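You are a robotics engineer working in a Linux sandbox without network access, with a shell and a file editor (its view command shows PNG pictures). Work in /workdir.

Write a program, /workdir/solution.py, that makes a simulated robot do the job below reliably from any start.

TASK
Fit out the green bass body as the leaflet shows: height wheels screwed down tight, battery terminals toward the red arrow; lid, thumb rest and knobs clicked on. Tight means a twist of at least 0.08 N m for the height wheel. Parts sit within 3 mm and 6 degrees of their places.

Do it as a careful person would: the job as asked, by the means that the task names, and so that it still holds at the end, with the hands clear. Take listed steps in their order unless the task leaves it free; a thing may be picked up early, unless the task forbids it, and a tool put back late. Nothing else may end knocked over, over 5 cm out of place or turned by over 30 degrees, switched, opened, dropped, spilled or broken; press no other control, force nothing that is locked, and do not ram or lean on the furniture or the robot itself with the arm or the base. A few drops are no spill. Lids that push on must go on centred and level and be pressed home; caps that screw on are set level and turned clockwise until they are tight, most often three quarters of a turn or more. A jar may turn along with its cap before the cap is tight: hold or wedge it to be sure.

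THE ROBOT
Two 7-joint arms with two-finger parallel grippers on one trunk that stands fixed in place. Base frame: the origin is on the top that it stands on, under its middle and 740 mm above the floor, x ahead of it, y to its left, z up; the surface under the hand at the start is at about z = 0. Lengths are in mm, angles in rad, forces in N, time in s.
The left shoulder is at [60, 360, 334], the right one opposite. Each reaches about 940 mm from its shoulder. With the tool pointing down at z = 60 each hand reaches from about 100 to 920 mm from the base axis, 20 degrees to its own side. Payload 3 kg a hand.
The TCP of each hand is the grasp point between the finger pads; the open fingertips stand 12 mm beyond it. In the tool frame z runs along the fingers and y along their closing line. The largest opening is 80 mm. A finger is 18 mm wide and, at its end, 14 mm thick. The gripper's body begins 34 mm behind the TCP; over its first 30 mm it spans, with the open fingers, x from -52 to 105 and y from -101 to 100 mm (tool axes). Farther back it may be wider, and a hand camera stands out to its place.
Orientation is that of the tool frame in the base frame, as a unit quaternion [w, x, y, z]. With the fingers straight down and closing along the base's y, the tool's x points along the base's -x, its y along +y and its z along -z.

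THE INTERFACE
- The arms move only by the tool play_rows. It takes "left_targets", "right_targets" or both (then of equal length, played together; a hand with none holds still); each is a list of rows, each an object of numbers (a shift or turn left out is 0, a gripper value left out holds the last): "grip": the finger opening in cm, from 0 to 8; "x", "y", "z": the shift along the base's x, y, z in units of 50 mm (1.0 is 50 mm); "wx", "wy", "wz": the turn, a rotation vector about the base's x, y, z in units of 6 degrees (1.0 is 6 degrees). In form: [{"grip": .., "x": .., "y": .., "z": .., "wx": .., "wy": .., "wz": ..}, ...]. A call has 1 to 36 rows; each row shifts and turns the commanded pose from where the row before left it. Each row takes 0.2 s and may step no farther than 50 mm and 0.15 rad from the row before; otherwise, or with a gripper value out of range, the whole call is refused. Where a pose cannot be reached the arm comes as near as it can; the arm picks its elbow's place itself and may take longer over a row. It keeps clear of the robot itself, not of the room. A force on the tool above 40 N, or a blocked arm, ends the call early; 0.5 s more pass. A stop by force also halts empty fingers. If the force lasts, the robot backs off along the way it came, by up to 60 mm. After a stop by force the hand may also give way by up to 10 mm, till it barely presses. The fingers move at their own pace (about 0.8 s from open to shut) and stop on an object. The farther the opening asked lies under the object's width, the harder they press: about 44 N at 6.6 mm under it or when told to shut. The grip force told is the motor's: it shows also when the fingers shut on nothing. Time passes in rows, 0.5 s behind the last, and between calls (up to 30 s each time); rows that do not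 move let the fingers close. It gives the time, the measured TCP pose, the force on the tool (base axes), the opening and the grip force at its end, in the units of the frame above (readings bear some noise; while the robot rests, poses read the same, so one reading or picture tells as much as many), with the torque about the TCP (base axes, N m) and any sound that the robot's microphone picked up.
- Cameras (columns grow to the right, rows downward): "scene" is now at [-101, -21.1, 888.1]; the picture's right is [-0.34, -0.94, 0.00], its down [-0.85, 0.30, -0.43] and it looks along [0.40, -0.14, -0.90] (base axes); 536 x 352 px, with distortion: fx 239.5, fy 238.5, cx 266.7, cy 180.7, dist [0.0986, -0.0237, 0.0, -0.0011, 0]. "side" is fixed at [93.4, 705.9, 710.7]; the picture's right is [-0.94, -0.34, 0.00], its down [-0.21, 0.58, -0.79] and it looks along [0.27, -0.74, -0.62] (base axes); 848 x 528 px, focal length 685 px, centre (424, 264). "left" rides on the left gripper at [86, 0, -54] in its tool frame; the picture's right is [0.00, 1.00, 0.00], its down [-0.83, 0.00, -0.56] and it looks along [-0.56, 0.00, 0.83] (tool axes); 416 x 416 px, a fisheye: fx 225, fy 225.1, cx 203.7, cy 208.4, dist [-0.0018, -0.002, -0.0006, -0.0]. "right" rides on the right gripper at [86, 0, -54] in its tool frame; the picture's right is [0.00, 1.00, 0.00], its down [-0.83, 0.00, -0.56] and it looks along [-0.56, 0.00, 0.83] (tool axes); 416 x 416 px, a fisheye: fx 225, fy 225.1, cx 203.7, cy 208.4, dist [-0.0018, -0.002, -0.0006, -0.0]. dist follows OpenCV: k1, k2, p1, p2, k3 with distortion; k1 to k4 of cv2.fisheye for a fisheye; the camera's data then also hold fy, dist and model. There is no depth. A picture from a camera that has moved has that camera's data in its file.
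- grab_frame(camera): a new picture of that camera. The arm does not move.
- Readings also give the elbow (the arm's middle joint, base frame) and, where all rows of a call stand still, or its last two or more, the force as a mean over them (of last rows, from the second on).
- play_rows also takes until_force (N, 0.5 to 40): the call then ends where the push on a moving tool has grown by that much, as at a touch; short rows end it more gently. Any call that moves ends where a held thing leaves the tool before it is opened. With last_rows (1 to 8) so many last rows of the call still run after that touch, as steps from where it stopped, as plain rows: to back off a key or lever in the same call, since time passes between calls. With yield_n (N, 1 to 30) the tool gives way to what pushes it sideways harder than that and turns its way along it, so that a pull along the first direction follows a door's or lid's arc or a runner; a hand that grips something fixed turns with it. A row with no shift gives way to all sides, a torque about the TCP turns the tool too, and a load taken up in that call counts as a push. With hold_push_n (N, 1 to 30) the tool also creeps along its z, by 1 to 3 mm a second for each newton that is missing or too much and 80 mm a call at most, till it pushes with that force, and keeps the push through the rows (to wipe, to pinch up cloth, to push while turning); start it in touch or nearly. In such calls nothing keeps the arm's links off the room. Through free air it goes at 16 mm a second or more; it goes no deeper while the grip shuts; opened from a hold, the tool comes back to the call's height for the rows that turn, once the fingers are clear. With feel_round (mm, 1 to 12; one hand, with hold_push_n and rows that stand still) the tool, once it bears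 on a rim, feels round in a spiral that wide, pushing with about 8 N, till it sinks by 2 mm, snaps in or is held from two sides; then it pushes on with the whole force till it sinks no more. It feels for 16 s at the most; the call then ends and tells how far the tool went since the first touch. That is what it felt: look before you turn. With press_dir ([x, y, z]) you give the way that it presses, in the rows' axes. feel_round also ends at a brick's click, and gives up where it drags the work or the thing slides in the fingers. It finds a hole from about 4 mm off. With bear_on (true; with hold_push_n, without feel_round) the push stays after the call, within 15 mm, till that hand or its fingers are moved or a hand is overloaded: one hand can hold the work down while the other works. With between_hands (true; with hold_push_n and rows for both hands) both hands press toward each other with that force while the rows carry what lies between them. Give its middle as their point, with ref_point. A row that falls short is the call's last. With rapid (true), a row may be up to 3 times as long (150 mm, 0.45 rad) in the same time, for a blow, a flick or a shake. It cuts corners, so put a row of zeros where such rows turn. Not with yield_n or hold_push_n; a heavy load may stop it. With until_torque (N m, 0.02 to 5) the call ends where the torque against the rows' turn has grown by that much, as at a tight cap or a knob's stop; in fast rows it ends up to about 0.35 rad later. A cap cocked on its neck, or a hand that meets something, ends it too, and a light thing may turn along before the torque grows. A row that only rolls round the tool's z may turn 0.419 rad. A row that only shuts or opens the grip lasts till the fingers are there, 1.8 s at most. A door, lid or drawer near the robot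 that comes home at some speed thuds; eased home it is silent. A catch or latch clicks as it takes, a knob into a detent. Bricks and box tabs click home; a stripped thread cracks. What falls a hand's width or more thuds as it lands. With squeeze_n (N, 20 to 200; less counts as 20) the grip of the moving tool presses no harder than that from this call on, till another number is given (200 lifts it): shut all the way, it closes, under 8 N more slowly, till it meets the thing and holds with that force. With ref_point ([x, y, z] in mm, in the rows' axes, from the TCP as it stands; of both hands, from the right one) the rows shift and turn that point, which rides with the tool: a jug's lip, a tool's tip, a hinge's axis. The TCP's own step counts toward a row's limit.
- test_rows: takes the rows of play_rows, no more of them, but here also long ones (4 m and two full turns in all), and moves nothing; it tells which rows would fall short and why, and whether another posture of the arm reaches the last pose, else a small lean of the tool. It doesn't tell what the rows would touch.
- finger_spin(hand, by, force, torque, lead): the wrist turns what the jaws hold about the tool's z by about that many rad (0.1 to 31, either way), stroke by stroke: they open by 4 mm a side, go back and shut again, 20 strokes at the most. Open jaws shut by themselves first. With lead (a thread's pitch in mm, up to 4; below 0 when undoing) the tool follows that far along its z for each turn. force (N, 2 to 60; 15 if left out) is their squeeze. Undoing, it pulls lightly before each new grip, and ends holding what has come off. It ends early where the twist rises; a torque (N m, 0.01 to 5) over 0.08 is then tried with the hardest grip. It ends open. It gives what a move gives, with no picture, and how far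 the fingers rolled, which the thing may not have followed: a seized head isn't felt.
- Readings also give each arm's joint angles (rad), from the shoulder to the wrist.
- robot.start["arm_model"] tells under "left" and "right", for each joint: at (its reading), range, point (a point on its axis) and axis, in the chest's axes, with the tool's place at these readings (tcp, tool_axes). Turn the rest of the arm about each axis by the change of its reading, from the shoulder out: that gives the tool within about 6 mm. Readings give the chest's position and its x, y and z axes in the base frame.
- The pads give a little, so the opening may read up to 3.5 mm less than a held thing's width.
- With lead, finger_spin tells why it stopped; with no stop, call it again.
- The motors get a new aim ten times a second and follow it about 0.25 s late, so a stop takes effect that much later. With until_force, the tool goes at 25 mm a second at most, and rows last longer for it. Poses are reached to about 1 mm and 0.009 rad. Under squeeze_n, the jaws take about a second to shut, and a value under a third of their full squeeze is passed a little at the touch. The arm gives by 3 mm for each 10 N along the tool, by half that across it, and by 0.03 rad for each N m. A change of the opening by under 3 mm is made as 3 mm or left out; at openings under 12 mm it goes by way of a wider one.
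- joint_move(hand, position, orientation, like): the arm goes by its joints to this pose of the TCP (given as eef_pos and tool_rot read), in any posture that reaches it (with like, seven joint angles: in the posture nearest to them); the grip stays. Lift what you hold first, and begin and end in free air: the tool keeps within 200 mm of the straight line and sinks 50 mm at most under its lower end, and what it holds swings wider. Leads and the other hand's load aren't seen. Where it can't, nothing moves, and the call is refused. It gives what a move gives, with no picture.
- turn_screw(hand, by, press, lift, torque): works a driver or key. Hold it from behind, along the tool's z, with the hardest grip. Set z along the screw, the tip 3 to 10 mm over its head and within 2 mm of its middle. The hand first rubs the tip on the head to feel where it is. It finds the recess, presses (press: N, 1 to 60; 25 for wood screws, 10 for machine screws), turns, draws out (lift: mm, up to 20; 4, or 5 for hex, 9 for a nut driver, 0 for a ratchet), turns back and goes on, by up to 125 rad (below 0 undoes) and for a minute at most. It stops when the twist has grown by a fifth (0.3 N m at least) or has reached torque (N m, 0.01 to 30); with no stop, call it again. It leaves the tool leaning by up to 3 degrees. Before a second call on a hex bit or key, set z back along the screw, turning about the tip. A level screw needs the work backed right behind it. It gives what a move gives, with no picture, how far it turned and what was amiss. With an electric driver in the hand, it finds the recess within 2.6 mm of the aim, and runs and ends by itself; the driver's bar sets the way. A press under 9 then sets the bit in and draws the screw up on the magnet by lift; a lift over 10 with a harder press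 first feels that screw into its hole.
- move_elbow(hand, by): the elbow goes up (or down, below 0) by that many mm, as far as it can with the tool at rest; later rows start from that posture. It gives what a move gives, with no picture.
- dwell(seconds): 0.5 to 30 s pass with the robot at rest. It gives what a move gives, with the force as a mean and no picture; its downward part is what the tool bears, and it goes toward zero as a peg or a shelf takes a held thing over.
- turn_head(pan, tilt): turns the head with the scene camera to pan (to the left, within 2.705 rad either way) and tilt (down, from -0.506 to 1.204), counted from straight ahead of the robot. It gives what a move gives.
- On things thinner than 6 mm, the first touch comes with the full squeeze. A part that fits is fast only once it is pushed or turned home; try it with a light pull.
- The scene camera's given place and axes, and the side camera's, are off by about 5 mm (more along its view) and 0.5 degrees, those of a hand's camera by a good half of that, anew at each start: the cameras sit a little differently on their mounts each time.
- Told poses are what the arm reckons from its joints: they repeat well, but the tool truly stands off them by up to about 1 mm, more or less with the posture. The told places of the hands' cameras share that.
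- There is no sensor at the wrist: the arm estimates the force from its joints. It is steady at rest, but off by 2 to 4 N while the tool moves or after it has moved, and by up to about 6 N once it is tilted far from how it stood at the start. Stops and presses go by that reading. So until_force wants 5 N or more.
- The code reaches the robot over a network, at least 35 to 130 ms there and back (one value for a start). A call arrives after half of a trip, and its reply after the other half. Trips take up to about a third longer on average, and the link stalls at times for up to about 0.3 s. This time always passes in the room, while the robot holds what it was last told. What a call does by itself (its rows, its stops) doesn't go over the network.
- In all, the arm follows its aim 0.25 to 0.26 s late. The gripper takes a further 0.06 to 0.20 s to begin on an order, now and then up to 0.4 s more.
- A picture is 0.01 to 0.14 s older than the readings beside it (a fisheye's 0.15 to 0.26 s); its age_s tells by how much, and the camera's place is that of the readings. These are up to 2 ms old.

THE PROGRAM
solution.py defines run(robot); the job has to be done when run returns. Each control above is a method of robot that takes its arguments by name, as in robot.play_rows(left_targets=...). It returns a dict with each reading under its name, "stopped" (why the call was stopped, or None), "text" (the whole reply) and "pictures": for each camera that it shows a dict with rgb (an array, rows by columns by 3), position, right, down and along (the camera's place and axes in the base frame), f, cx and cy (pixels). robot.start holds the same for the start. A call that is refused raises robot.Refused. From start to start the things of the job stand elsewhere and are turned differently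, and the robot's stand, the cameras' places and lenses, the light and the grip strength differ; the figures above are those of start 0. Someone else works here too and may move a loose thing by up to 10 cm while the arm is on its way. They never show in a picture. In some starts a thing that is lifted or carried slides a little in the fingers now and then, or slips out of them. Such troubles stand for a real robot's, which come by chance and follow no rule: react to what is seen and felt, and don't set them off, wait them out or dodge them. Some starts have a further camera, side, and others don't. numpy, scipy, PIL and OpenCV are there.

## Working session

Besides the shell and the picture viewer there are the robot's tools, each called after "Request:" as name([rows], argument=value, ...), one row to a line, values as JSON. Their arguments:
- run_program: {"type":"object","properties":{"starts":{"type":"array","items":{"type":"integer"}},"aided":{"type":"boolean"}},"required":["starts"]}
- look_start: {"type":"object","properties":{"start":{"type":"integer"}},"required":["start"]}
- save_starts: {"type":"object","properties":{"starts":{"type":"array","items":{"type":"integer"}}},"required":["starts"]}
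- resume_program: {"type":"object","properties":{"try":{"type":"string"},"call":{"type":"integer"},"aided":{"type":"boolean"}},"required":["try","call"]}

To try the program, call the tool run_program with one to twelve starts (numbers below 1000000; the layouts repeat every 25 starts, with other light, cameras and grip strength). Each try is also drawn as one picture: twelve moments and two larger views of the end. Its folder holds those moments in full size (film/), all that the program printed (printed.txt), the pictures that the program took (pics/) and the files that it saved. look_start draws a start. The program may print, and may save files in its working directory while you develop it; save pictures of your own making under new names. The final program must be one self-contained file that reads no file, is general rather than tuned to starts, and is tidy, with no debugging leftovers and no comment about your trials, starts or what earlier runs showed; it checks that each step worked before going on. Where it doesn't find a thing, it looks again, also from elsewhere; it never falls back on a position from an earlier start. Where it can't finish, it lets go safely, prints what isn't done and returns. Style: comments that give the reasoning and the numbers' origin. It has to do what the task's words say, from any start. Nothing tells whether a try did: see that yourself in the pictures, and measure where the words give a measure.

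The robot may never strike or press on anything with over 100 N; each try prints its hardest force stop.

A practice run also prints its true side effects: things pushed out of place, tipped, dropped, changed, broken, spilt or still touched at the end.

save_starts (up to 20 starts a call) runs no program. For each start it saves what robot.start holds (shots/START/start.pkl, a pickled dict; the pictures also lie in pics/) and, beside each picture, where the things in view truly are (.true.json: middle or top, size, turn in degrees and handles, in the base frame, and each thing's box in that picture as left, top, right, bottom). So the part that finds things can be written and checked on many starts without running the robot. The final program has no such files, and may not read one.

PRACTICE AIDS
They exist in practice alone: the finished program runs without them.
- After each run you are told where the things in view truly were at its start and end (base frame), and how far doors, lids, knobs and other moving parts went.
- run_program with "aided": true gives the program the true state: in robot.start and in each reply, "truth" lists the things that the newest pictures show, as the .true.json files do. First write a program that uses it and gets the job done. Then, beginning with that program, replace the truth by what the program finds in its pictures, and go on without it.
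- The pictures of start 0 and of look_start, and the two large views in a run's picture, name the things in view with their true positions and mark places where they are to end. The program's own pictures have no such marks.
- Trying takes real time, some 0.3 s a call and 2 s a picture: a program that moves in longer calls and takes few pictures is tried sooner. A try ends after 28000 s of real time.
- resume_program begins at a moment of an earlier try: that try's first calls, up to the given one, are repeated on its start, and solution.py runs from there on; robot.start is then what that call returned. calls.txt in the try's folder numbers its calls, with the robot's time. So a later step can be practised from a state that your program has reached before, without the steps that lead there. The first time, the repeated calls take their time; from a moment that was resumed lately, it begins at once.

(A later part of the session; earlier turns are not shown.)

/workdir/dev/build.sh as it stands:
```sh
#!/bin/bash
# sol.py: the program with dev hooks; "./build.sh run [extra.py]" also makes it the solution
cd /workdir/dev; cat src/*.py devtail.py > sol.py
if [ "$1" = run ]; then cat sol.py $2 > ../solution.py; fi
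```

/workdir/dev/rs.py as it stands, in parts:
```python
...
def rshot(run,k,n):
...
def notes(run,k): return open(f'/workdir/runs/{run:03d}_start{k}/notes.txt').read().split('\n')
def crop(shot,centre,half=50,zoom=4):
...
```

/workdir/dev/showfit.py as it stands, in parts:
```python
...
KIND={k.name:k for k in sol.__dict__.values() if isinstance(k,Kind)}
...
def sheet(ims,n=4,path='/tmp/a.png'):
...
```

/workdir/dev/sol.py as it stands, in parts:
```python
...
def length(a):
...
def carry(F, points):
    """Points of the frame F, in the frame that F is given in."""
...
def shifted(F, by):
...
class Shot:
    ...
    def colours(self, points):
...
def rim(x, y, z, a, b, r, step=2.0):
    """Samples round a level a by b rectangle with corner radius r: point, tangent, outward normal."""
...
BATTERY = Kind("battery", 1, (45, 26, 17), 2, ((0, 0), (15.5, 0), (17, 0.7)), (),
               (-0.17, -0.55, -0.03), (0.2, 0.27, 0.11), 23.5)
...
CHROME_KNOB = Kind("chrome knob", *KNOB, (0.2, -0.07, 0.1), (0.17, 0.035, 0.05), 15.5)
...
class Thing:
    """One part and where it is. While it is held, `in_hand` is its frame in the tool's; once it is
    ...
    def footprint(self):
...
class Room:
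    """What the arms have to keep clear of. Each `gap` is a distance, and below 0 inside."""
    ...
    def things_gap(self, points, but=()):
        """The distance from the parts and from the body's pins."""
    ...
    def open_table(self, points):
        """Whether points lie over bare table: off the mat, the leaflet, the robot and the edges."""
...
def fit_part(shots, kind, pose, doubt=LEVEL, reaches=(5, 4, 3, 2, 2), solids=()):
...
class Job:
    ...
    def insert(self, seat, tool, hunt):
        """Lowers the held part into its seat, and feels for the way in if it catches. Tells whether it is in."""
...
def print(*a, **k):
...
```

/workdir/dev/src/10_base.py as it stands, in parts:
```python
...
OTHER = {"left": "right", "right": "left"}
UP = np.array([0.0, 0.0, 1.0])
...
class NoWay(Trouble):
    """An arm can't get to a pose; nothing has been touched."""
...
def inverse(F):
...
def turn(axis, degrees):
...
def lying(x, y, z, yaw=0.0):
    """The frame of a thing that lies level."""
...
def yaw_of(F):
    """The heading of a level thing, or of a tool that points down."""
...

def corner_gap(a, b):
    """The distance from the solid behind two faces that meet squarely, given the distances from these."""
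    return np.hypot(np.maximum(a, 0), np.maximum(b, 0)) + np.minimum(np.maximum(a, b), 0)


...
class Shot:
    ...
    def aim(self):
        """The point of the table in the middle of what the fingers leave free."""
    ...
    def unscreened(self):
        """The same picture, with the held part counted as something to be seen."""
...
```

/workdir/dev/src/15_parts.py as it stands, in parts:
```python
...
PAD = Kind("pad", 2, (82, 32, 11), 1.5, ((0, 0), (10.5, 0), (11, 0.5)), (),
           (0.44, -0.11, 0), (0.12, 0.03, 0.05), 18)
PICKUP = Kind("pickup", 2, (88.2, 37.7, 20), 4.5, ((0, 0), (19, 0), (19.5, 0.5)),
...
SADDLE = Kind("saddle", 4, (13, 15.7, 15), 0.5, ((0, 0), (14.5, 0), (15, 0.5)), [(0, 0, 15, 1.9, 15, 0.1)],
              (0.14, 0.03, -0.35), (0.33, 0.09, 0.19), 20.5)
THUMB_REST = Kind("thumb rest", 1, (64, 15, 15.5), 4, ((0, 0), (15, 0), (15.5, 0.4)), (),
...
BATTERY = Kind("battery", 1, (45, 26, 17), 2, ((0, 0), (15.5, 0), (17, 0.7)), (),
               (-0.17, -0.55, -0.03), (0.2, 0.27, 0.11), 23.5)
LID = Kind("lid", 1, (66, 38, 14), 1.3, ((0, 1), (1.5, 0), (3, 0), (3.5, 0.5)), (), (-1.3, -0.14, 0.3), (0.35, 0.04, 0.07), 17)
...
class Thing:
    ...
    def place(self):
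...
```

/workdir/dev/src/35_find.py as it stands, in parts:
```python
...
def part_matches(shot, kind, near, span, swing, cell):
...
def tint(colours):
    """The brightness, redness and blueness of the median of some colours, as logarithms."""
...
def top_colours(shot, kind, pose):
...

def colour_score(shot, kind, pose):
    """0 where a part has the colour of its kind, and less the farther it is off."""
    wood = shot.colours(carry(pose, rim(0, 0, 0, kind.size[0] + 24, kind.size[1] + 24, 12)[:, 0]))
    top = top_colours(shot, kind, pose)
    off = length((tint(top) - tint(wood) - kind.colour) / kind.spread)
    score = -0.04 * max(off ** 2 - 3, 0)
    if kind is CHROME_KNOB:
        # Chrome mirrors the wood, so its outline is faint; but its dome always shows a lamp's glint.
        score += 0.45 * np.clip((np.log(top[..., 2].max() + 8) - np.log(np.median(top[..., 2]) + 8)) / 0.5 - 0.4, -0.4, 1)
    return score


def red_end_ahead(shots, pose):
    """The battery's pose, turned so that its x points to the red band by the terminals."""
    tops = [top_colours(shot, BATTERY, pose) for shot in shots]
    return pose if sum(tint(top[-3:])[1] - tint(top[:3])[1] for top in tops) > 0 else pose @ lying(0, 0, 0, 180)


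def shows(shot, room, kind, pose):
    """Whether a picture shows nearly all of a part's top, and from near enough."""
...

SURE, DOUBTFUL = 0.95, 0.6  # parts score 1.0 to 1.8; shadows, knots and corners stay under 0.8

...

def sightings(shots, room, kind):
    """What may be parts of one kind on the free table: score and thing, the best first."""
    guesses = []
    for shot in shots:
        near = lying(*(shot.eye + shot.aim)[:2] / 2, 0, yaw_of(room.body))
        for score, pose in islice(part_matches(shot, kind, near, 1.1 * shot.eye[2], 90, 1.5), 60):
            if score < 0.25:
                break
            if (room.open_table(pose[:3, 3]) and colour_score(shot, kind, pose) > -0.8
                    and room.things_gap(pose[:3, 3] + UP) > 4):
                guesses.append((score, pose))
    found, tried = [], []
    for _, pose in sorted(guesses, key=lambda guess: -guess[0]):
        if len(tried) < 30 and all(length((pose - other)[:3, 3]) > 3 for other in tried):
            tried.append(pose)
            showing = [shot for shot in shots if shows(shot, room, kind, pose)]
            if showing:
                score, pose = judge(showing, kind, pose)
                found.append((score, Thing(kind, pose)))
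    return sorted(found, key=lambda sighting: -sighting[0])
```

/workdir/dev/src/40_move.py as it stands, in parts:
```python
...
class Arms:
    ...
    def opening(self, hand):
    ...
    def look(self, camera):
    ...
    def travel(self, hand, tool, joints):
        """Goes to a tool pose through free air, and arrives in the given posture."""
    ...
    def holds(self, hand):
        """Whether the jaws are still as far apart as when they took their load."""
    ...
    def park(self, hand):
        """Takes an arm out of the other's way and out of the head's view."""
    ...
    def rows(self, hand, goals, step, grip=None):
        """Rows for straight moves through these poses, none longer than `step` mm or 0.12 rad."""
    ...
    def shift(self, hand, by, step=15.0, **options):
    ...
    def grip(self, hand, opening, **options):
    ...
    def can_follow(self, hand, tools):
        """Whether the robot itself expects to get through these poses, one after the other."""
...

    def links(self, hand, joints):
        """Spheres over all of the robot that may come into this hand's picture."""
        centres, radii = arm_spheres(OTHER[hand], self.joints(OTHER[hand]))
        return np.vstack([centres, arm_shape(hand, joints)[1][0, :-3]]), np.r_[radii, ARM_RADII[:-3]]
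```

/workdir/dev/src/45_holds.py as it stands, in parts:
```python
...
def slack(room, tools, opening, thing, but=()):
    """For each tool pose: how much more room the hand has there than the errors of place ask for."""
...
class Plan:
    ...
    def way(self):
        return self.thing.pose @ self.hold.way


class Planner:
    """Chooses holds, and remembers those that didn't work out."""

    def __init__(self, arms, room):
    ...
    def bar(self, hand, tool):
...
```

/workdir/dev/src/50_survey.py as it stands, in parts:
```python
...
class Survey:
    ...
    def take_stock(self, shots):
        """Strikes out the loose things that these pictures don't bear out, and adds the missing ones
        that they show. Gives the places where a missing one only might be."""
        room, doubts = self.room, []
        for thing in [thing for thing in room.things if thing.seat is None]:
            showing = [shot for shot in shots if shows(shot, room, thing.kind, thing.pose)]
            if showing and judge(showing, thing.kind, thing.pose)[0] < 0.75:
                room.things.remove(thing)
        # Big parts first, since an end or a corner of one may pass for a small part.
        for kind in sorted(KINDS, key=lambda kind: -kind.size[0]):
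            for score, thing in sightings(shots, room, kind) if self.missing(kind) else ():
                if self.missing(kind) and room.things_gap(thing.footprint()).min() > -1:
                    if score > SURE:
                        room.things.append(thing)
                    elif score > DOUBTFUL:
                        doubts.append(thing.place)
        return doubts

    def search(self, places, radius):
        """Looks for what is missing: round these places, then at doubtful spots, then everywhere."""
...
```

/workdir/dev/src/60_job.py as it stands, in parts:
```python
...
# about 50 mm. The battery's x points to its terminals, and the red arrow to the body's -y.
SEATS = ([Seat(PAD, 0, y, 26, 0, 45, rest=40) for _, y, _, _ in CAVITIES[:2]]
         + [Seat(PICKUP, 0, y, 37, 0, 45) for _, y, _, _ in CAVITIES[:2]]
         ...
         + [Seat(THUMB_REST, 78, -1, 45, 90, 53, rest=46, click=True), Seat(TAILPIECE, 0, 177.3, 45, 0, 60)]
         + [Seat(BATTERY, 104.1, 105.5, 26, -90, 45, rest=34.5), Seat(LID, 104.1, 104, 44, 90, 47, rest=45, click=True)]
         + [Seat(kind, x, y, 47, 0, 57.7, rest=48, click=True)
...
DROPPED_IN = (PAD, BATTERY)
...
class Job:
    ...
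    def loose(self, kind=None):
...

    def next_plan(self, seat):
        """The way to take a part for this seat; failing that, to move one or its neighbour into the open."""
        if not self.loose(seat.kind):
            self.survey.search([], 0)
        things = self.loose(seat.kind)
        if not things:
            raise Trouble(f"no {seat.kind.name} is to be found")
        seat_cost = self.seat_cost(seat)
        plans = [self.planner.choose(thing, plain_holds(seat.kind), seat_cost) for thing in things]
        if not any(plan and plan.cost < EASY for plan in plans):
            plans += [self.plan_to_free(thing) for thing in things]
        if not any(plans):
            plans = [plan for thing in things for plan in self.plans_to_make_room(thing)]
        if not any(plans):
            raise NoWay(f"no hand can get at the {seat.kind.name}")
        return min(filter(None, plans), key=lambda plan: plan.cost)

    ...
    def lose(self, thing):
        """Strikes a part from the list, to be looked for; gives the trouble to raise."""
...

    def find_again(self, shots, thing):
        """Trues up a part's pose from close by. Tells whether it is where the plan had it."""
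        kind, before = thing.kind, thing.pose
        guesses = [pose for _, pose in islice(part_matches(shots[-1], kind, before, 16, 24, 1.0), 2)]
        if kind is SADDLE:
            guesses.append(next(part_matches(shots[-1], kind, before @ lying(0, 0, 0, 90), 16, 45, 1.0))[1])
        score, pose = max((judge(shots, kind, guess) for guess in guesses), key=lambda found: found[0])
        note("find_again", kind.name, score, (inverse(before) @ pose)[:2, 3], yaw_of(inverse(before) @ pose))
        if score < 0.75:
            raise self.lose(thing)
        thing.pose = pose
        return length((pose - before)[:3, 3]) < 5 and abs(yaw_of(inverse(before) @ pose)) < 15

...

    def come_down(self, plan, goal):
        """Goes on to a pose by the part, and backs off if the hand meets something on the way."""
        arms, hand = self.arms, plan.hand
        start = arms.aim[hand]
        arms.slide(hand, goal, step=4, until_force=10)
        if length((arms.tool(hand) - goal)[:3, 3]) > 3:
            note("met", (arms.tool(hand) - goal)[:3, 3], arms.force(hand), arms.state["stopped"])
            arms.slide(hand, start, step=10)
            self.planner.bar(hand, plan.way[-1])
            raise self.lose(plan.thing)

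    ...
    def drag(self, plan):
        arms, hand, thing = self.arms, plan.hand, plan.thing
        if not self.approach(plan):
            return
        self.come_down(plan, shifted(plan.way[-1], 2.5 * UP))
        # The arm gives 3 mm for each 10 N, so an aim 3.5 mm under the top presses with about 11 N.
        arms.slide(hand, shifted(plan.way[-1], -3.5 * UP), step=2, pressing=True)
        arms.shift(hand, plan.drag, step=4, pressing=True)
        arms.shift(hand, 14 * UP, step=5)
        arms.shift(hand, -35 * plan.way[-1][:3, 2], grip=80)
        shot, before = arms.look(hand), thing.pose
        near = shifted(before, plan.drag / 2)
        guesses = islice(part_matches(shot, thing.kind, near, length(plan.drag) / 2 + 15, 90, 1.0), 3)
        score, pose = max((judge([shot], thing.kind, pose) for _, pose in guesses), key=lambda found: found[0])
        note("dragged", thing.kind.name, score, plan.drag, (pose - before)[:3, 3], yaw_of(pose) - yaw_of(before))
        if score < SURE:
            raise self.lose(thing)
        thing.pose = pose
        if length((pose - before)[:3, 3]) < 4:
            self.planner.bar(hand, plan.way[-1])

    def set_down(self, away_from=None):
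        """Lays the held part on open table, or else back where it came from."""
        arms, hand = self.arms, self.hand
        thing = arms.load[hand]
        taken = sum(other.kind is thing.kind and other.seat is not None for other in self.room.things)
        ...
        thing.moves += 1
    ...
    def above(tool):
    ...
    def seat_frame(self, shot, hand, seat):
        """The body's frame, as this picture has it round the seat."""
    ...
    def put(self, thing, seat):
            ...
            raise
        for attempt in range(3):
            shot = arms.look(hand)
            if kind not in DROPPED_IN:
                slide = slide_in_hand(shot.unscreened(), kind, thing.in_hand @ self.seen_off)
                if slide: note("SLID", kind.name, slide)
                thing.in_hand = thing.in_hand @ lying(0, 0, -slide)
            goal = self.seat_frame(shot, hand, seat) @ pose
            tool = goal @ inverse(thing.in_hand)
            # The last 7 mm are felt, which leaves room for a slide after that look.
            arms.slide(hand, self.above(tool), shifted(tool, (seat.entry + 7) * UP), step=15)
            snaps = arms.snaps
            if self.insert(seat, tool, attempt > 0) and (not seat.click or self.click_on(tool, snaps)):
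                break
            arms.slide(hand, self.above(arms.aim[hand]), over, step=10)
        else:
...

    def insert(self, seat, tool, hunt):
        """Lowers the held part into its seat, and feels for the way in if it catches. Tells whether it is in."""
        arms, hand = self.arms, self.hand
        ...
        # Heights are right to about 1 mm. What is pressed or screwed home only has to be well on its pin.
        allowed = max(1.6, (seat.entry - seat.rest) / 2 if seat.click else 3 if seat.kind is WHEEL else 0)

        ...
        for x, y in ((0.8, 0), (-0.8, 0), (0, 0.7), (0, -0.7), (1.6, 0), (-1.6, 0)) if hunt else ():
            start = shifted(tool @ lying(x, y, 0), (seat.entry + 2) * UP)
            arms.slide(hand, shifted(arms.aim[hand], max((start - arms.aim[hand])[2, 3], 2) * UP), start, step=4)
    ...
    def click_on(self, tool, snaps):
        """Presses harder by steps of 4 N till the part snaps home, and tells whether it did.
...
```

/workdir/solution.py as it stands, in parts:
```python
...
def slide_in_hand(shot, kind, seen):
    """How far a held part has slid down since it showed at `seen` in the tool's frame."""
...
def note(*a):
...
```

View /tmp/a.png

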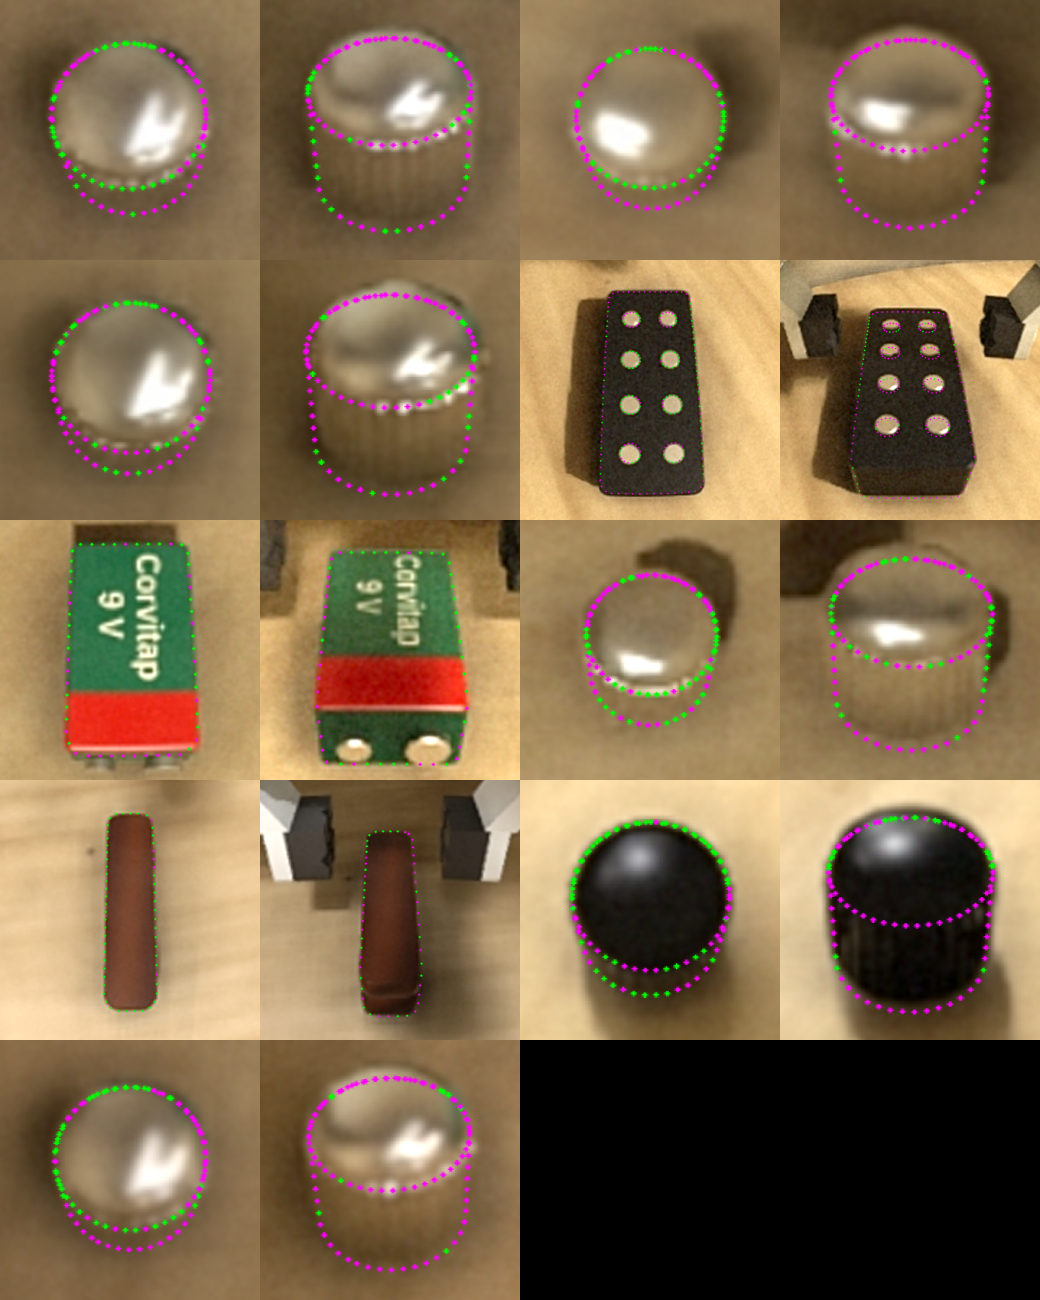

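```bash
cd /workdir; grep -E "TRUE-IN|slipped|!!" runs/013_start31/notes.txt | grep -v refused | cut -c1-170 | head -40; grep -n "left the" runs/0*/spy.txt | cut -c1-420; grep -l "thud" runs/0*/spy.txt
```

```text
[133 t=189 s31] !! pad: the left arm can't get down to the pad that way
[169 t=212 s32] !! pad: the left arm can't get down to the pad that way
[173 t=215 s33] !! pad: the left arm can't get down to the pad that way
[200 t=233 s34] !! pad: the left arm can't get down to the pad that way
[266 t=308 s45] TRUE-IN-HAND soapbar pickup [2.13 0.44 0.33] tilt 0
[269 t=312 s46] TRUE-IN-HAND soapbar pickup [1.33 0.29 4.02] tilt 0
[286 t=348 s46] !! pickup: it caught on its way in
[305 t=370 s49] TRUE-IN-HAND soapbar pickup [ 2.14  0.63 -0.09] tilt 0
[313 t=380 s51] TRUE-IN-HAND soapbar pickup [ 2.07  0.77 -0.15] tilt 0
[336 t=408 s56] TRUE-IN-HAND soapbar pickup [2.54 0.36 3.1 ] tilt 0
[339 t=412 s57] TRUE-IN-HAND soapbar pickup [ 2.41 -0.23  3.37] tilt 0
[356 t=448 s57] !! pickup: it caught on its way in
[509 t=862 s90] !! saddle: no clear way for the right arm
[557 t=928 s99] !! saddle: no clear way for the right arm
[809 t=1199 s151] !! battery: the battery slipped out of the left hand
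[811 t=1202 s151] !! battery: no clear way for the left arm
[853 t=1273 s163] !! battery: no clear way for the left arm
[871 t=1302 s165] !! battery: the battery is no longer where it was
[885 t=1323 s168] !! battery: the battery is no longer where it was
[899 t=1345 s171] !! battery: the battery is no longer where it was
[913 t=1365 s174] !! battery: the battery is no longer where it was
[927 t=1385 s177] !! battery: the battery is no longer where it was
[941 t=1406 s180] !! battery: the battery is no longer where it was
[955 t=1428 s183] !! battery: the battery is no longer where it was
[969 t=1449 s186] !! battery: the battery is no longer where it was
[983 t=1470 s189] !! battery: the battery is no longer where it was
[997 t=1491 s192] !! battery: the battery is no longer where it was
[1011 t=1512 s195] !! battery: the battery is no longer where it was
[1025 t=1532 s198] !! battery: the battery is no longer where it was
[1039 t=1553 s201] !! battery: the battery is no longer where it was
[1053 t=1574 s204] !! battery: the battery is no longer where it was
[1067 t=1594 s207] !! battery: the battery is no longer where it was
[1081 t=1615 s210] !! battery: the battery is no longer where it was
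[1095 t=1636 s213] !! battery: the battery is no longer where it was
[1109 t=1657 s216] !! battery: the battery is no longer where it was
[1123 t=1678 s219] !! battery: the battery is no longer where it was
[1123 t=1678 s219] !! Stopped: the battery would not go into its place. Not fitted: battery, lid, black knob, black knob, chrome knob, chrome knob
runs/013_start31/spy.txt:809:809 t=1198.9 play_rows {'left_targets': '4 rows {"z": 0.224}'} -> pos [277.1, -320.1, 67.8] F [0.2, 2.7, 0.5] w 0.0 g 25.6 left joints allow a turn about the tool's z of: [6.283, 0.0] | stopped in row 4 (left hand): the held thing left the tool; the commanded pose is now the measured one
```

```bash
cd /workdir; sed -n '805,810p' runs/013_start31/spy.txt | cut -c1-300; sed -n '/\[80[0-9] /,/\[900 /p' runs/013_start31/notes.txt | cut -c1-200 | head -30; grep -i -A3 "battery" runs/013_start31/printed.txt | head; cat > /tmp/v1.py <<'E'
import sys; sys.path.insert(0,'/workdir/dev')
from rs import *
ims=[]
for n in (150,151,164,165):
    s,D=rshot(13,31,n)
    print([t for t in D['truth'] if 'nine' in t['name']])
    ims.append(crop(s,(277,-320,8),70,2))
sheet(ims,4)
E
python3 /tmp/v1.py
```

```text
805 t=1194.9 play_rows {'left_targets': '4 rows {"z": -0.076, "wx": 0.001, "wy": -0.0, "wz": 0.003}', 'until_force': 10} -> pos [277.3, -319.6, 22.9] F [-0.5, 1.4, -0.5] w 39.5 g 0.1 left joints allow a turn about the tool's z of: [6.283, 0.0]
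806 t=1195.8 play_rows {'left_targets': '1 rows {}', 'squeeze_n': 200} -> pos [277.4, -319.6, 23.1] F [-0.9, 0.6, 0.8] w 25.1 g 33.2 left joints allow a turn about the tool's z of: [6.283, 0.0]
807 t=1197.0 dwell {'seconds': 0.6} -> pos [389.0, -359.9, 340.8] F [0.7, -1.2, 1.8] w 80.0 g 0.1 
808 t=1197.0 grab_frame {'camera': 'left'} ->  
809 t=1198.9 play_rows {'left_targets': '4 rows {"z": 0.224}'} -> pos [277.1, -320.1, 67.8] F [0.2, 2.7, 0.5] w 0.0 g 25.6 left joints allow a turn about the tool's z of: [6.283, 0.0] | stopped in row 4 (left hand): the held thing left the tool; the commanded pose is now the measured one
810 t=1200.0 play_rows {'left_targets': '1 rows {"grip": 3.91}'} -> pos [277.4, -320.0, 67.6] F [0.7, 2.7, 0.2] w 39.0 g 0.1 left joints allow a turn about the tool's z of: [6.283, 0.0]
[800 t=1190 s149] find_again battery 1.10 [-0.14  1.58] 0.62
[804 t=1193 s150] find_again battery 1.34 [-0.27  0.04] 0.08
[806 t=1196 s150] grip battery 25.10 33.20
[808 t=1197 s151] held battery [0.13 0.2 ] 0.56 free [-2.65 -0.07  1.88] 3.53 0.65
[809 t=1199 s151] STOP play_rows left joints allow a turn about the tool's z of: [6.283, 0.0] | stopped in row 4 (left hand): the held thing left the tool; the commanded pose is now the measured one
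[809 t=1199 s151] RESYNC [-0.16 -0.33 -0.5 ]
[809 t=1199 s151] !! battery: the battery slipped out of the left hand
[811 t=1202 s151] !! battery: no clear way for the left arm
[851 t=1264 s163] plan battery [ 278. -317.] left plain cost 3.2 yaw 53 lean -0 open 39
[853 t=1273 s163] !! battery: no clear way for the left arm
[853 t=1273 s163] plan battery [ 278. -317.] right awkward cost 3.5 yaw -37 lean -38 open 63
[856 t=1278 s164] find_again battery 1.38 [-1.61 -0.16] -0.84
[860 t=1284 s164] grip battery 48.10 33.00
[864 t=1291 s164] set [ 273.65 -263.64] -0.19
[866 t=1294 s164] plan battery [ 274. -264.] left plain cost 1.6 yaw -127 lean -0 open 39
[871 t=1302 s165] find_again battery 0.09 [-0.16  2.14] -1.22
[871 t=1302 s165] !! battery: the battery is no longer where it was
[880 t=1313 s167] plan battery [ 274. -263.] left plain cost 1.5 yaw -128 lean 0 open 39
[885 t=1323 s168] find_again battery 0.38 [-0.33  2.32] 0.70
[885 t=1323 s168] !! battery: the battery is no longer where it was
[894 t=1334 s170] plan battery [ 274. -263.] left plain cost 1.5 yaw -128 lean 0 open 39
[899 t=1345 s171] find_again battery 0.28 [-0.51  2.29] -0.41
[899 t=1345 s171] !! battery: the battery is no longer where it was
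[908 t=1356 s173] plan battery [ 274. -263.] left plain cost 1.5 yaw -128 lean 0 open 39
[913 t=1365 s174] find_again battery 0.22 [-0.67  2.36] 0.43
[913 t=1365 s174] !! battery: the battery is no longer where it was
[922 t=1376 s176] plan battery [ 274. -263.] left plain cost 1.5 yaw -128 lean 0 open 39
[927 t=1385 s177] find_again battery 0.22 [-0.6   2.49] 0.28
[927 t=1385 s177] !! battery: the battery is no longer where it was
[936 t=1397 s179] plan battery [ 274. -263.] left plain cost 1.6 yaw -128 lean 0 open 39
done 13 troubles 41 sim 1682.1 real 2321 ['battery: the battery is no longer where it was', 'Stopped: the battery would not go into its place. Not fitted: battery,']
[{'name': 'nine-volt battery', 'centre': [278.0, -319.0, 9.0], 'size': [49.0, 26.0, 17.0], 'yaw': 55.0, 'tilt': 0, 'foot_top_z': [0.0, 17.0]}]
[{'name': 'nine-volt battery', 'centre': [278.0, -319.0, 9.0], 'size': [49.0, 26.0, 17.0], 'yaw': 56.0, 'tilt': 0, 'foot_top_z': [0.0, 17.0]}]
[{'name': 'nine-volt battery', 'centre': [277.0, -316.0, 9.0], 'size': [49.0, 26.0, 17.0], 'yaw': 54.0, 'tilt': 0, 'foot_top_z': [0.0, 17.0]}]
[{'name': 'nine-volt battery', 'centre': [273.0, -261.0, 9.0], 'size': [49.0, 26.0, 17.0], 'yaw': 53.0, 'tilt': 0, 'foot_top_z': [0.0, 17.0]}]
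```

View /tmp/a.png

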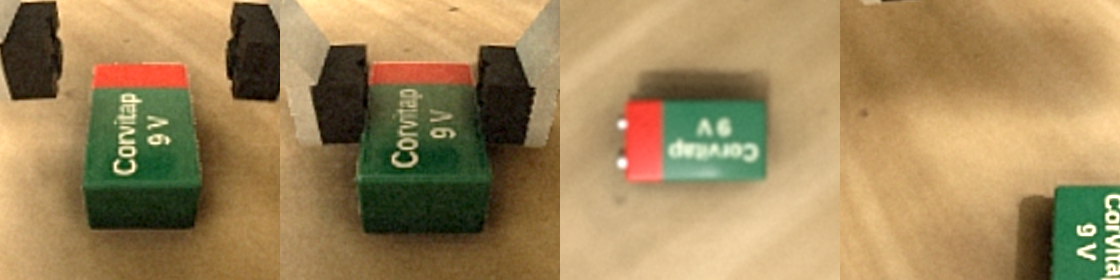

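```bash
cd /workdir; cat > /tmp/v1.py <<'E'
import sys; sys.path.insert(0,'/workdir/dev')
from rs import *
ims=[]
for k,n in ((56,3),(56,88),(56,89),(56,90),(61,121),(57,8)):
    s,D=rshot(20,k,n); ims.append(cv2.resize(s.rgb.astype(np.uint8),(416,416)))
sheet(ims,3)
s,D=rshot(20,56,3)
print([(t['name'],t['centre'],t['size']) for t in D['truth']][:20])
E
python3 /tmp/v1.py; grep -E "spin" runs/020_start5[04]/notes.txt | cut -c18-130; cat runs/020_start56/printed.txt | head -5; grep -h -i '"mat\|work mat' -r start0/pics/*.json shots/0/pics/*.json 2>/dev/null | head -2 | cut -c1-200
```

```text
[('pickup pad', [194.0, -225.0, 6.0], [32.0, 82.0, 11.0]), ('soapbar pickup', [514.0, -235.0, 10.0], [38.0, 89.0, 20.0]), ('pickup pad', [346.0, -226.0, 6.0], [32.0, 82.0, 11.0]), ('soapbar pickup', [604.0, -377.0, 10.0], [38.0, 89.0, 20.0]), ('bridge bar', [431.0, 349.0, 6.0], [26.0, 112.0, 11.0]), ('saddle', [290.0, 366.0, 8.0], [16.0, 13.0, 15.0]), ('saddle', [287.0, 400.0, 8.0], [16.0, 13.0, 15.0]), ('saddle', [213.0, 471.0, 8.0], [16.0, 13.0, 15.0]), ('saddle', [524.0, 458.0, 8.0], [16.0, 13.0, 15.0]), ('tailpiece', [653.0, 487.0, 7.0], [19.0, 98.0, 14.0]), ('nine-volt battery', [278.0, -319.0, 9.0], [49.0, 26.0, 17.0]), ('height wheel', [316.0, 328.0, 4.0], [22.0, 22.0, 8.0]), ('height wheel', [424.0, 500.0, 4.0], [22.0, 22.0, 8.0]), ('battery lid', [367.0, -368.0, 7.0], [66.0, 38.0, 14.0]), ('wooden thumb rest', [435.0, 419.0, 8.0], [64.0, 15.0, 15.0]), ('black knurled knob', [446.0, 594.0, 9.0], [21.0, 21.0, 18.0])]
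notes.txt:[231 t=351 s46] spin [-0.24  0.11 15.28] 7.00  35.30
notes.txt:[233 t=388 s46] spin [-0.24  0.31 15.08] 14.00  35.00
notes.txt:[235 t=417 s46] spin [-0.74  0.41 14.98] 21.00  35.00
notes.txt:[237 t=467 s46] spin [ 0.56  0.11 16.48] 27.51 the twist at the wrist rose to 34.70
notes.txt:[291 t=565 s54] spin [-0.27 -0.39 15.33] 7.00  35.00
notes.txt:[293 t=594 s54] spin [-0.47  0.21 14.93] 14.00  35.00
notes.txt:[295 t=623 s54] spin [-0.07  0.01 14.53] 21.00  35.00
notes.txt:[297 t=685 s54] spin [ 0.53  0.61 15.43] 26.44  34.20
notes.txt:[299 t=706 s54] spin [ 0.23  0.01 15.93] 26.76 the twist at the wrist rose to 34.70
notes.txt:[255 t=408 s47] spin [-0.09 -0.57 14.11] 7.00  34.90
notes.txt:[257 t=445 s47] spin [-0.49 -0.37 14.41] 14.00  34.90
notes.txt:[259 t=475 s47] spin [-0.99 -0.17 14.91] 21.00  34.60
notes.txt:[261 t=508 s47] spin [-0.59 -0.07 15.31] 25.12 the twist at the wrist rose to 34.60
notes.txt:[294 t=581 s52] spin [-0.19 -0.01 15.02] 7.00  34.90
notes.txt:[296 t=610 s52] spin [-0.69  0.29 15.52] 14.00  34.90
notes.txt:[298 t=639 s52] spin [-0.39  0.49 14.32] 21.00  34.90
notes.txt:[300 t=678 s52] spin [-0.39  0.49 16.42] 28.00  33.90
notes.txt:[302 t=692 s52] spin [-0.49 -0.21 15.82] 28.40 the twist at the wrist rose to 34.60
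done 19 troubles 16 sim 1513.6 real 1915 ['pad: joint_move was refused: it found no way there; nothing moved', 'pad: joint_move was refused: it found no way there; nothing moved']
```

View /tmp/a.png

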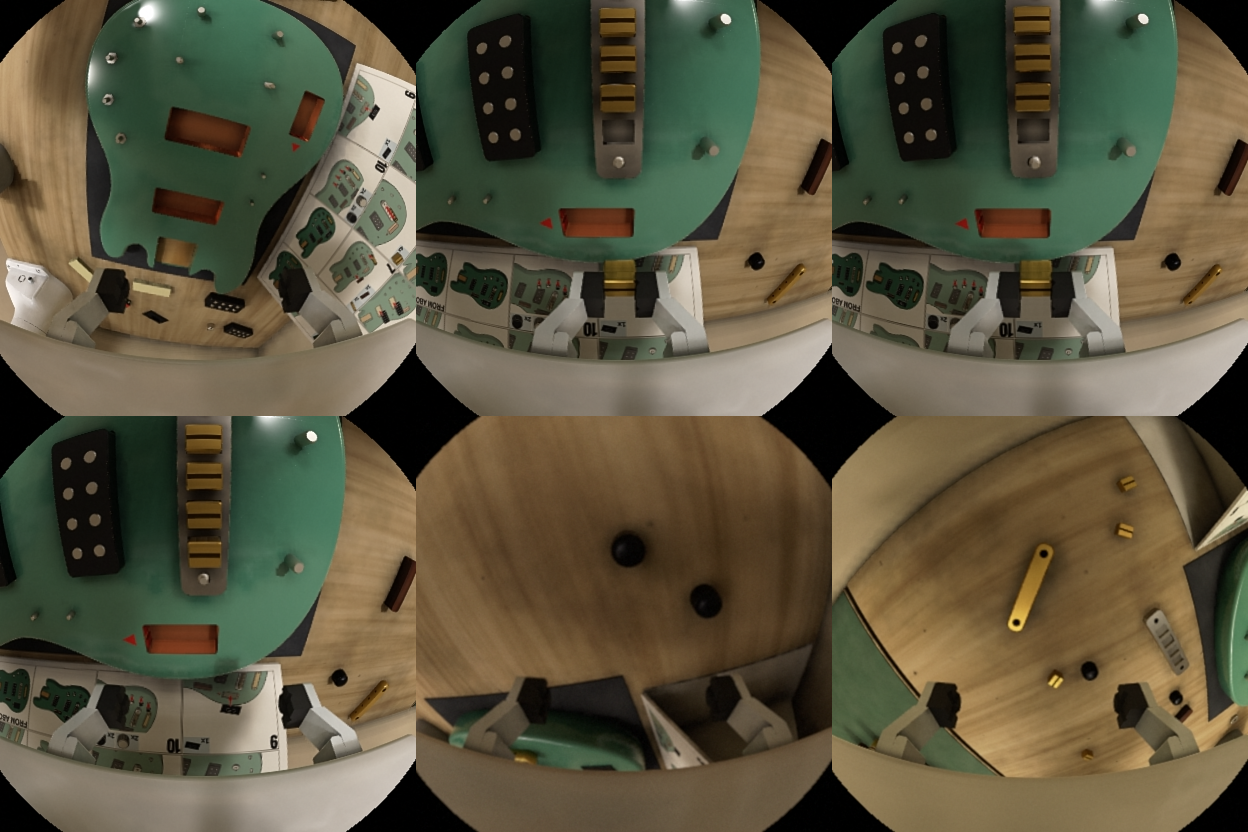

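```bash
cd /workdir/dev; cp -r src /tmp/src_020; cat > /tmp/ed.py <<'E'
import re
def sub(f,a,b,n=1):
    p='/workdir/dev/src/'+f; s=open(p).read()
    assert s.count(a)>=1,(f,a[:60]); assert n==0 or s.count(a)==n,(f,s.count(a),a[:60])
    open(p,'w').write(s.replace(a,b))
def between(f,a,b,new):
    p='/workdir/dev/src/'+f; s=open(p).read()
    i=s.index(a); j=s.index(b,i) if b else len(s)
    open(p,'w').write(s[:i]+new+s[j:])
E
cat > /tmp/x.py <<'E'
import sys; sys.path.insert(0,'/tmp')
from ed import *
between('35_find.py','def colour_score','def red_end_ahead','''def colour_score(shot, kind, pose):
    """0 where a part has the colour of its kind, and less the farther it is off."""
    wood = shot.colours(carry(pose, rim(0, 0, 0, kind.size[0] + 24, kind.size[1] + 24, 12)[:, 0]))
    off = length((tint(top_colours(shot, kind, pose)) - tint(wood) - kind.colour) / kind.spread)
    return -0.04 * max(off ** 2 - 3, 0)


def glint_score(shot, kind, pose):
    """Chrome mirrors what is round it, so its outline is faint; but its dome always shows a lamp's glint."""
    if kind is not CHROME_KNOB:
        return 0.0
    blue = top_colours(shot, kind, pose)[..., 2] + 8
    return 0.45 * np.clip(2 * np.log(blue.max() / np.median(blue)) - 0.4, -0.4, 1)


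''')
between('35_find.py','SURE, DOUBTFUL','def sightings','''# Parts score 1.0 to 1.8 from above and 0.7 or more at a slant. The best of all the shadows, knots
# and corners on the table stays under 0.8, and bare table under 0.6.
SURE, LIKELY, DOUBTFUL = 0.95, 0.7, 0.6


def judge(shots, kind, pose, by_colour=True):
    """Fits a supposed part to pictures that show it, and gives a score with the fitted pose.

    The score adds up the share of the edges that lie where they should, how well those of the top
    run along the model's, and the colour. It is a little lower the fewer the pictures are."""
    pose, _ = fit_part(shots, kind, pose, reaches=(4, 3, 2, 2))
    scores = []
    for shot in shots:
        own, share = fit_part([shot], kind, pose, (0.7, 0.7, 0.3, 1e-3, 1e-3, 0.02), (2, 2))
        scores.append(share + next(part_matches(shot, kind, own, 1.5, 0, 1.0))[0] + glint_score(shot, kind, own)
                      + by_colour * colour_score(shot, kind, own))
    return np.mean(scores) - 0.15 / len(shots), red_end_ahead(shots, pose) if kind is BATTERY else pose


''')
sub('35_find.py','colour_score(shot, kind, pose) > -0.8','colour_score(shot, kind, pose) + glint_score(shot, kind, pose) > -0.8')
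sub('50_survey.py','[0] < 0.75:','[0] < LIKELY:')
E
python3 /tmp/x.py; ./build.sh; cat > /tmp/v1.py <<'E'
import sys; sys.path.insert(0,'/workdir/dev')
from rs import *
import collections
rng=np.random.default_rng(0); R=collections.defaultdict(list); T=collections.defaultdict(list)
def fa(s,kind,before,span):
    g=[before]+[p for _,p in islice(part_matches(s,kind,before,span,24,1.0),2)]
    return max(judge([s],kind,p,False)[0] for p in g)
for k in (50,54,55,56,57,61):
  L=notes(20,k)
  for i,l in enumerate(L):
    if 'find_again' in l and 'find_again' not in L[i-1]:
        m=re.match(r'\[\d+ t=\d+ s(\d+)\] find_again (.*) (-?[\d.]+) \[',l); n=int(m[1]); kind=KIND[m[2]]
        s,D=rshot(20,k,n); room=Room(); room.body=D['body']; room.leaflet=D['leaflet']; room.things=[Thing(KIND[a],b) for a,b,c in D['things']]
        pl=[x for x in L[:i] if '] plan' in x][-1]; xy=np.array([float(v) for v in re.search(r'\[ *(-?[\d.]+) +(-?[\d.]+) *\] (left|right)',pl).groups()[:2]])
        before=min([t.pose for t in room.things if t.kind is kind],key=lambda p:length(p[:2,3]-xy))
        T[kind.name].append(fa(s,kind,before,max(16,kind.size[0]/2)))
        for _ in range(30):
            p=shifted(before,np.r_[rng.uniform(-70,70,2),0])
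            if room.open_table(p[:3,3]) and room.things_gap(Thing(kind,p).footprint()).min()>18 and shows(s,room,kind,p):
                R[kind.name].append(fa(s,kind,p,max(16,kind.size[0]/2))); break
for k in T: print(k,'true',np.sort(T[k])[:5],'empty',len(R[k]),np.sort(R[k])[::-1][:6])
E
python3 /tmp/v1.py
```

```text
pad true [1.43 1.45 1.46 1.47 1.48] empty 25 [0.67 0.65 0.6  0.57 0.54 0.52]
pickup true [1.51 1.55 1.57 1.59 1.59] empty 14 [0.64 0.53 0.52 0.33 0.27 0.24]
height wheel true [1.3  1.34 1.4  1.44 1.47] empty 16 [0.27 0.17 0.16 0.04 0.03 0.03]
bridge true [1.54 1.57 1.58 1.61 1.61] empty 4 [1.57 0.41 0.28 0.25]
saddle true [0.7  0.81 0.85 1.09 1.1 ] empty 38 [0.3  0.26 0.26 0.24 0.22 0.21]
thumb rest true [1.14 1.16 1.19 1.4  1.48] empty 8 [0.68 0.43 0.43 0.42 0.4  0.14]
tailpiece true [1.34 1.51 1.51 1.55 1.56] empty 6 [1.55 0.46 0.44 0.42 0.26 0.25]
battery true [1.29 1.3  1.35 1.37 1.38] empty 7 [0.49 0.41 0.15 0.12 0.07 0.06]
lid true [1.62 1.69 1.72 1.72 1.72] empty 6 [0.49 0.45 0.45 0.41 0.21 0.18]
black knob true [1.1  1.16 1.19 1.43 1.44] empty 20 [0.49 0.34 0.26 0.23 0.19 0.16]
chrome knob true [1.27 1.28 1.33 1.34 1.39] empty 21 [0.52 0.44 0.27 0.2  0.19 0.14]
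```

```bash
cd /workdir/dev; cat > /tmp/x.py <<'E'
import sys; sys.path.insert(0,'/tmp')
from ed import *
sub('35_find.py','and bare table under 0.6','and any one bare spot under 0.7')
sub('15_parts.py','(0.12, 0.03, 0.05), 18)','(0.12, 0.03, 0.05), 16)')
sub('15_parts.py','(0.33, 0.09, 0.19), 20.5)','(0.33, 0.09, 0.19), 19.5)')
sub('15_parts.py','(0.2, 0.27, 0.11), 23.5)','(0.2, 0.27, 0.11), 20.5)')
sub('60_job.py','rest=40)','rest=42)')
sub('60_job.py','rest=34.5)','rest=37.5)')
sub('40_move.py','''    def links(self, hand, joints):''','''    def can_reach(self, hand, tool):
        """Whether the robot knows of any posture at this pose that keeps clear of its own body."""
        return "no clear posture" not in self.robot.test_rows(**{hand + "_targets": self.rows(hand, [tool], 1000)})["text"]

    def links(self, hand, joints):''')
sub('45_holds.py','''        return self.thing.pose @ self.hold.way
''','''        return self.thing.pose @ self.hold.way

    @property
    def end(self):
        return self.way[-1] if self.drag is None else shifted(self.way[-1], self.drag)
''')
between('60_job.py','    def next_plan(self, seat):','        if not self.loose(seat.kind):','''    def next_plan(self, seat):
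        """The best plan that the robot agrees to; close to its own body it knows better than the model here."""
        for _ in range(40):
            plan = self.best_plan(seat)
            self.arms.park(OTHER[plan.hand])
            if all(self.arms.can_reach(plan.hand, tool) for tool in (plan.end, plan.way[0])):
                break
            note("ORACLE", plan.hand, plan.thing.place[:2].round(), plan.cost, plan.hold.plain, plan.drag)
            self.planner.bar(plan.hand, plan.way[-1])
        return plan

    def best_plan(self, seat):
        """The way to take a part for this seat; failing that, to move one or its neighbour into the open."""
''')
between('60_job.py','    def find_again(self','    def come_down','''    def find_again(self, shots, thing, span=0.0, swing=24):
        """A part's pose as it shows from close by. It is looked for within its own length, and `span` more."""
        kind, before = thing.kind, thing.pose
        span += max(kind.size[0] / 2, 16)
        guesses = [pose for _, pose in islice(part_matches(shots[-1], kind, before, span, swing, 1.0), 3)]
        if kind is SADDLE:
            guesses.append(next(part_matches(shots[-1], kind, before @ lying(0, 0, 0, 90), span, 45, 1.0))[1])
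        guesses = [before] + [pose for pose in guesses if self.room.things_gap(pose[:3, 3] + UP, [thing]) > 0]
        score, pose = max((judge(shots, kind, guess, by_colour=False) for guess in guesses), key=lambda found: found[0])
        note("find_again", kind.name, score, (inverse(before) @ pose)[:2, 3], yaw_of(inverse(before) @ pose))
        if score < LIKELY:
            raise self.lose(thing)
        return pose

    def approach(self, plan):
        """Brings the hand to just short of a part. Tells whether the plan still holds."""
        arms, hand, thing, hold = self.arms, plan.hand, plan.thing, plan.hold
        self.hand = hand
        if arms.opening(hand) < 78:
            arms.grip(hand, 80)
        try:
            arms.travel(hand, plan.way[0], plan.joints)
            shots = [arms.look(hand)]
            before, thing.pose = thing.pose, self.find_again(shots, thing)
            if not alike(before, thing.pose, 5, 15) or slack(self.room, plan.way[-1:], hold.opening, thing)[0] < -1:
                return False
            if not arms.can_follow(hand, [*plan.way[1:], plan.end]):
                raise NoWay(f"the {hand} arm can't get down to the {thing.kind.name} that way")
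        except NoWay:
            self.planner.bar(hand, plan.way[-1])
            raise
        if not hold.plain:
            arms.slide(hand, plan.way[0], grip=hold.opening)
            return True
        arms.slide(hand, plan.way[2], plan.way[3], step=20, grip=hold.opening)
        # The last look is too slanted to measure from, but shows whether the part has been moved meanwhile.
        now = self.find_again(shots + [arms.look(hand)], thing)
        if alike(now, thing.pose, 4, 8):
            return True
        thing.pose = now
        arms.shift(hand, 40 * UP)
        return False

''')
between('60_job.py','        shot, before = arms.look(hand), thing.pose\n','    def set_down','''        before, thing.pose = thing.pose, shifted(thing.pose, plan.drag / 2)
        thing.pose = self.find_again([arms.look(hand)], thing, length(plan.drag) / 2, 90)
        note("dragged", plan.drag, (thing.pose - before)[:3, 3])
        if alike(before, thing.pose, 4, 15):
            self.planner.bar(hand, before @ plan.hold.way[-1])

''')
sub('10_base.py','''def corner_gap(a, b):''','''def alike(F, G, mm, degrees):
    """Whether two level frames differ by less than this shift and this turn."""
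    return length((F - G)[:3, 3]) < mm and abs(yaw_of(inverse(F) @ G)) < degrees


def corner_gap(a, b):''')
between('60_job.py','        for attempt in range(3):\n            shot = arms.look(hand)','            arms.slide(hand, self.above(arms.aim[hand]), over, step=10)','''        for attempt in range(3):
            shot = arms.look(hand)
            slide = 0 if kind in DROPPED_IN else slide_in_hand(shot.unscreened(), kind, thing.in_hand @ self.seen_off)
            if slide: note("SLID", kind.name, slide)
            goal = self.seat_frame(shot, hand, seat) @ pose
            tool = goal @ inverse(thing.in_hand)
            # The last 7 mm are felt, which leaves room for a slide after that look.
            arms.slide(hand, self.above(tool), shifted(tool, (seat.entry + slide + 7) * UP), step=15)
            snaps = arms.snaps
            if self.insert(seat, tool, slide, attempt > 0) and (not seat.click or self.click_on(tool, snaps)):
                break
''')
sub('60_job.py','''    def insert(self, seat, tool, hunt):
        """Lowers the held part into its seat, and feels for the way in if it catches. Tells whether it is in."""''','''    def insert(self, seat, tool, slide, hunt):
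        """Lowers the held part into its seat, and feels for the way in if it catches. Tells whether it is in.

        A part that has slid down in the fingers by `slide` may touch down that much sooner."""''')
sub('60_job.py','allowed = max(1.6,','allowed = slide + max(1.6,')
sub('60_job.py','(seat.entry + 2) * UP)','(seat.entry + slide + 2) * UP)')
E
python3 /tmp/x.py; grep -n "def slide" -A3 src/40_move.py | head -3; ./build.sh run; python3 -c "import ast;ast.parse(open('/workdir/solution.py').read())"; cat /tmp/p2.py | head -40
```

```text
282:    def slide(self, hand, *goals, step=30.0, grip=None, pressing=False, **options):
283-        """Moves straight through these poses. Where it is `pressing`, the tool may stay behind its aim."""
284-        start, rows = self.aim[hand], self.rows(hand, goals, step, grip)
import sys; sys.path.insert(0,'/tmp')
from p import *
import functools; print=functools.partial(sol._print,flush=True)
for k in map(int,sys.argv[1:]):
    room,arms,pl=world(k); t0=time.time()
    job=Job.__new__(Job); job.room,job.arms,job.planner=room,arms,pl; job.survey=Survey(arms,room); job.survey.body={h:room.body for h in HANDS}
    for seat in SEATS:
        for n in range(8):
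            t1=time.time()
            plan=job.next_plan(seat); t=plan.thing
            if plan.hold.plain:
                t.pose,t.seat=room.body@seat.pose,seat.pose; break
            print(k,t.kind.name,t.place[:2].round(),d(plan),'q5',plan.joints[4].round(1),'frees' if plan.frees else '',end=' ')
            if plan.drag is not None: t.pose=shifted(t.pose,plan.drag); print(); continue
            h=plan.hand; T=shifted(plan.way[-1],45*UP); q=postures(h,T); q=q[np.abs(q-plan.joints).max(1).argmin()]
            x,y,z,w=Rotation.from_matrix(T[:3,:3]).as_quat(); arms.state={**arms.state,h+'_joint angles':q,h+'_eef_pos':T[:3,3],h+'_tool_rot':[w,x,y,z],h+'_gripper_width':plan.hold.span}
            t.in_hand=inverse(plan.hold.way[-1]); arms.load[h]=t
            st=[s for s in SEATS if s.kind is t.kind][sum(o.kind is t.kind and o.seat is not None for o in room.things)]
            t.moves+=1; pose,j=pl.free_spot(h,t,job.seat_cost(st),plan.frees)
            try: r=len(arms.route(h,j,[]))
            except NoWay as e: r='NOWAY'
            print('->',pose[:2,3].round(),'q5',j[4].round(1),'route',r,f'{time.time()-t1:.0f}s')
            t.pose,t.in_hand,arms.load[h]=pose,None,None; arms.state[h+'_joint angles']=PARKED[h]
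        else: print('STUCK')
    print(k,'total',round(time.time()-t0))
```

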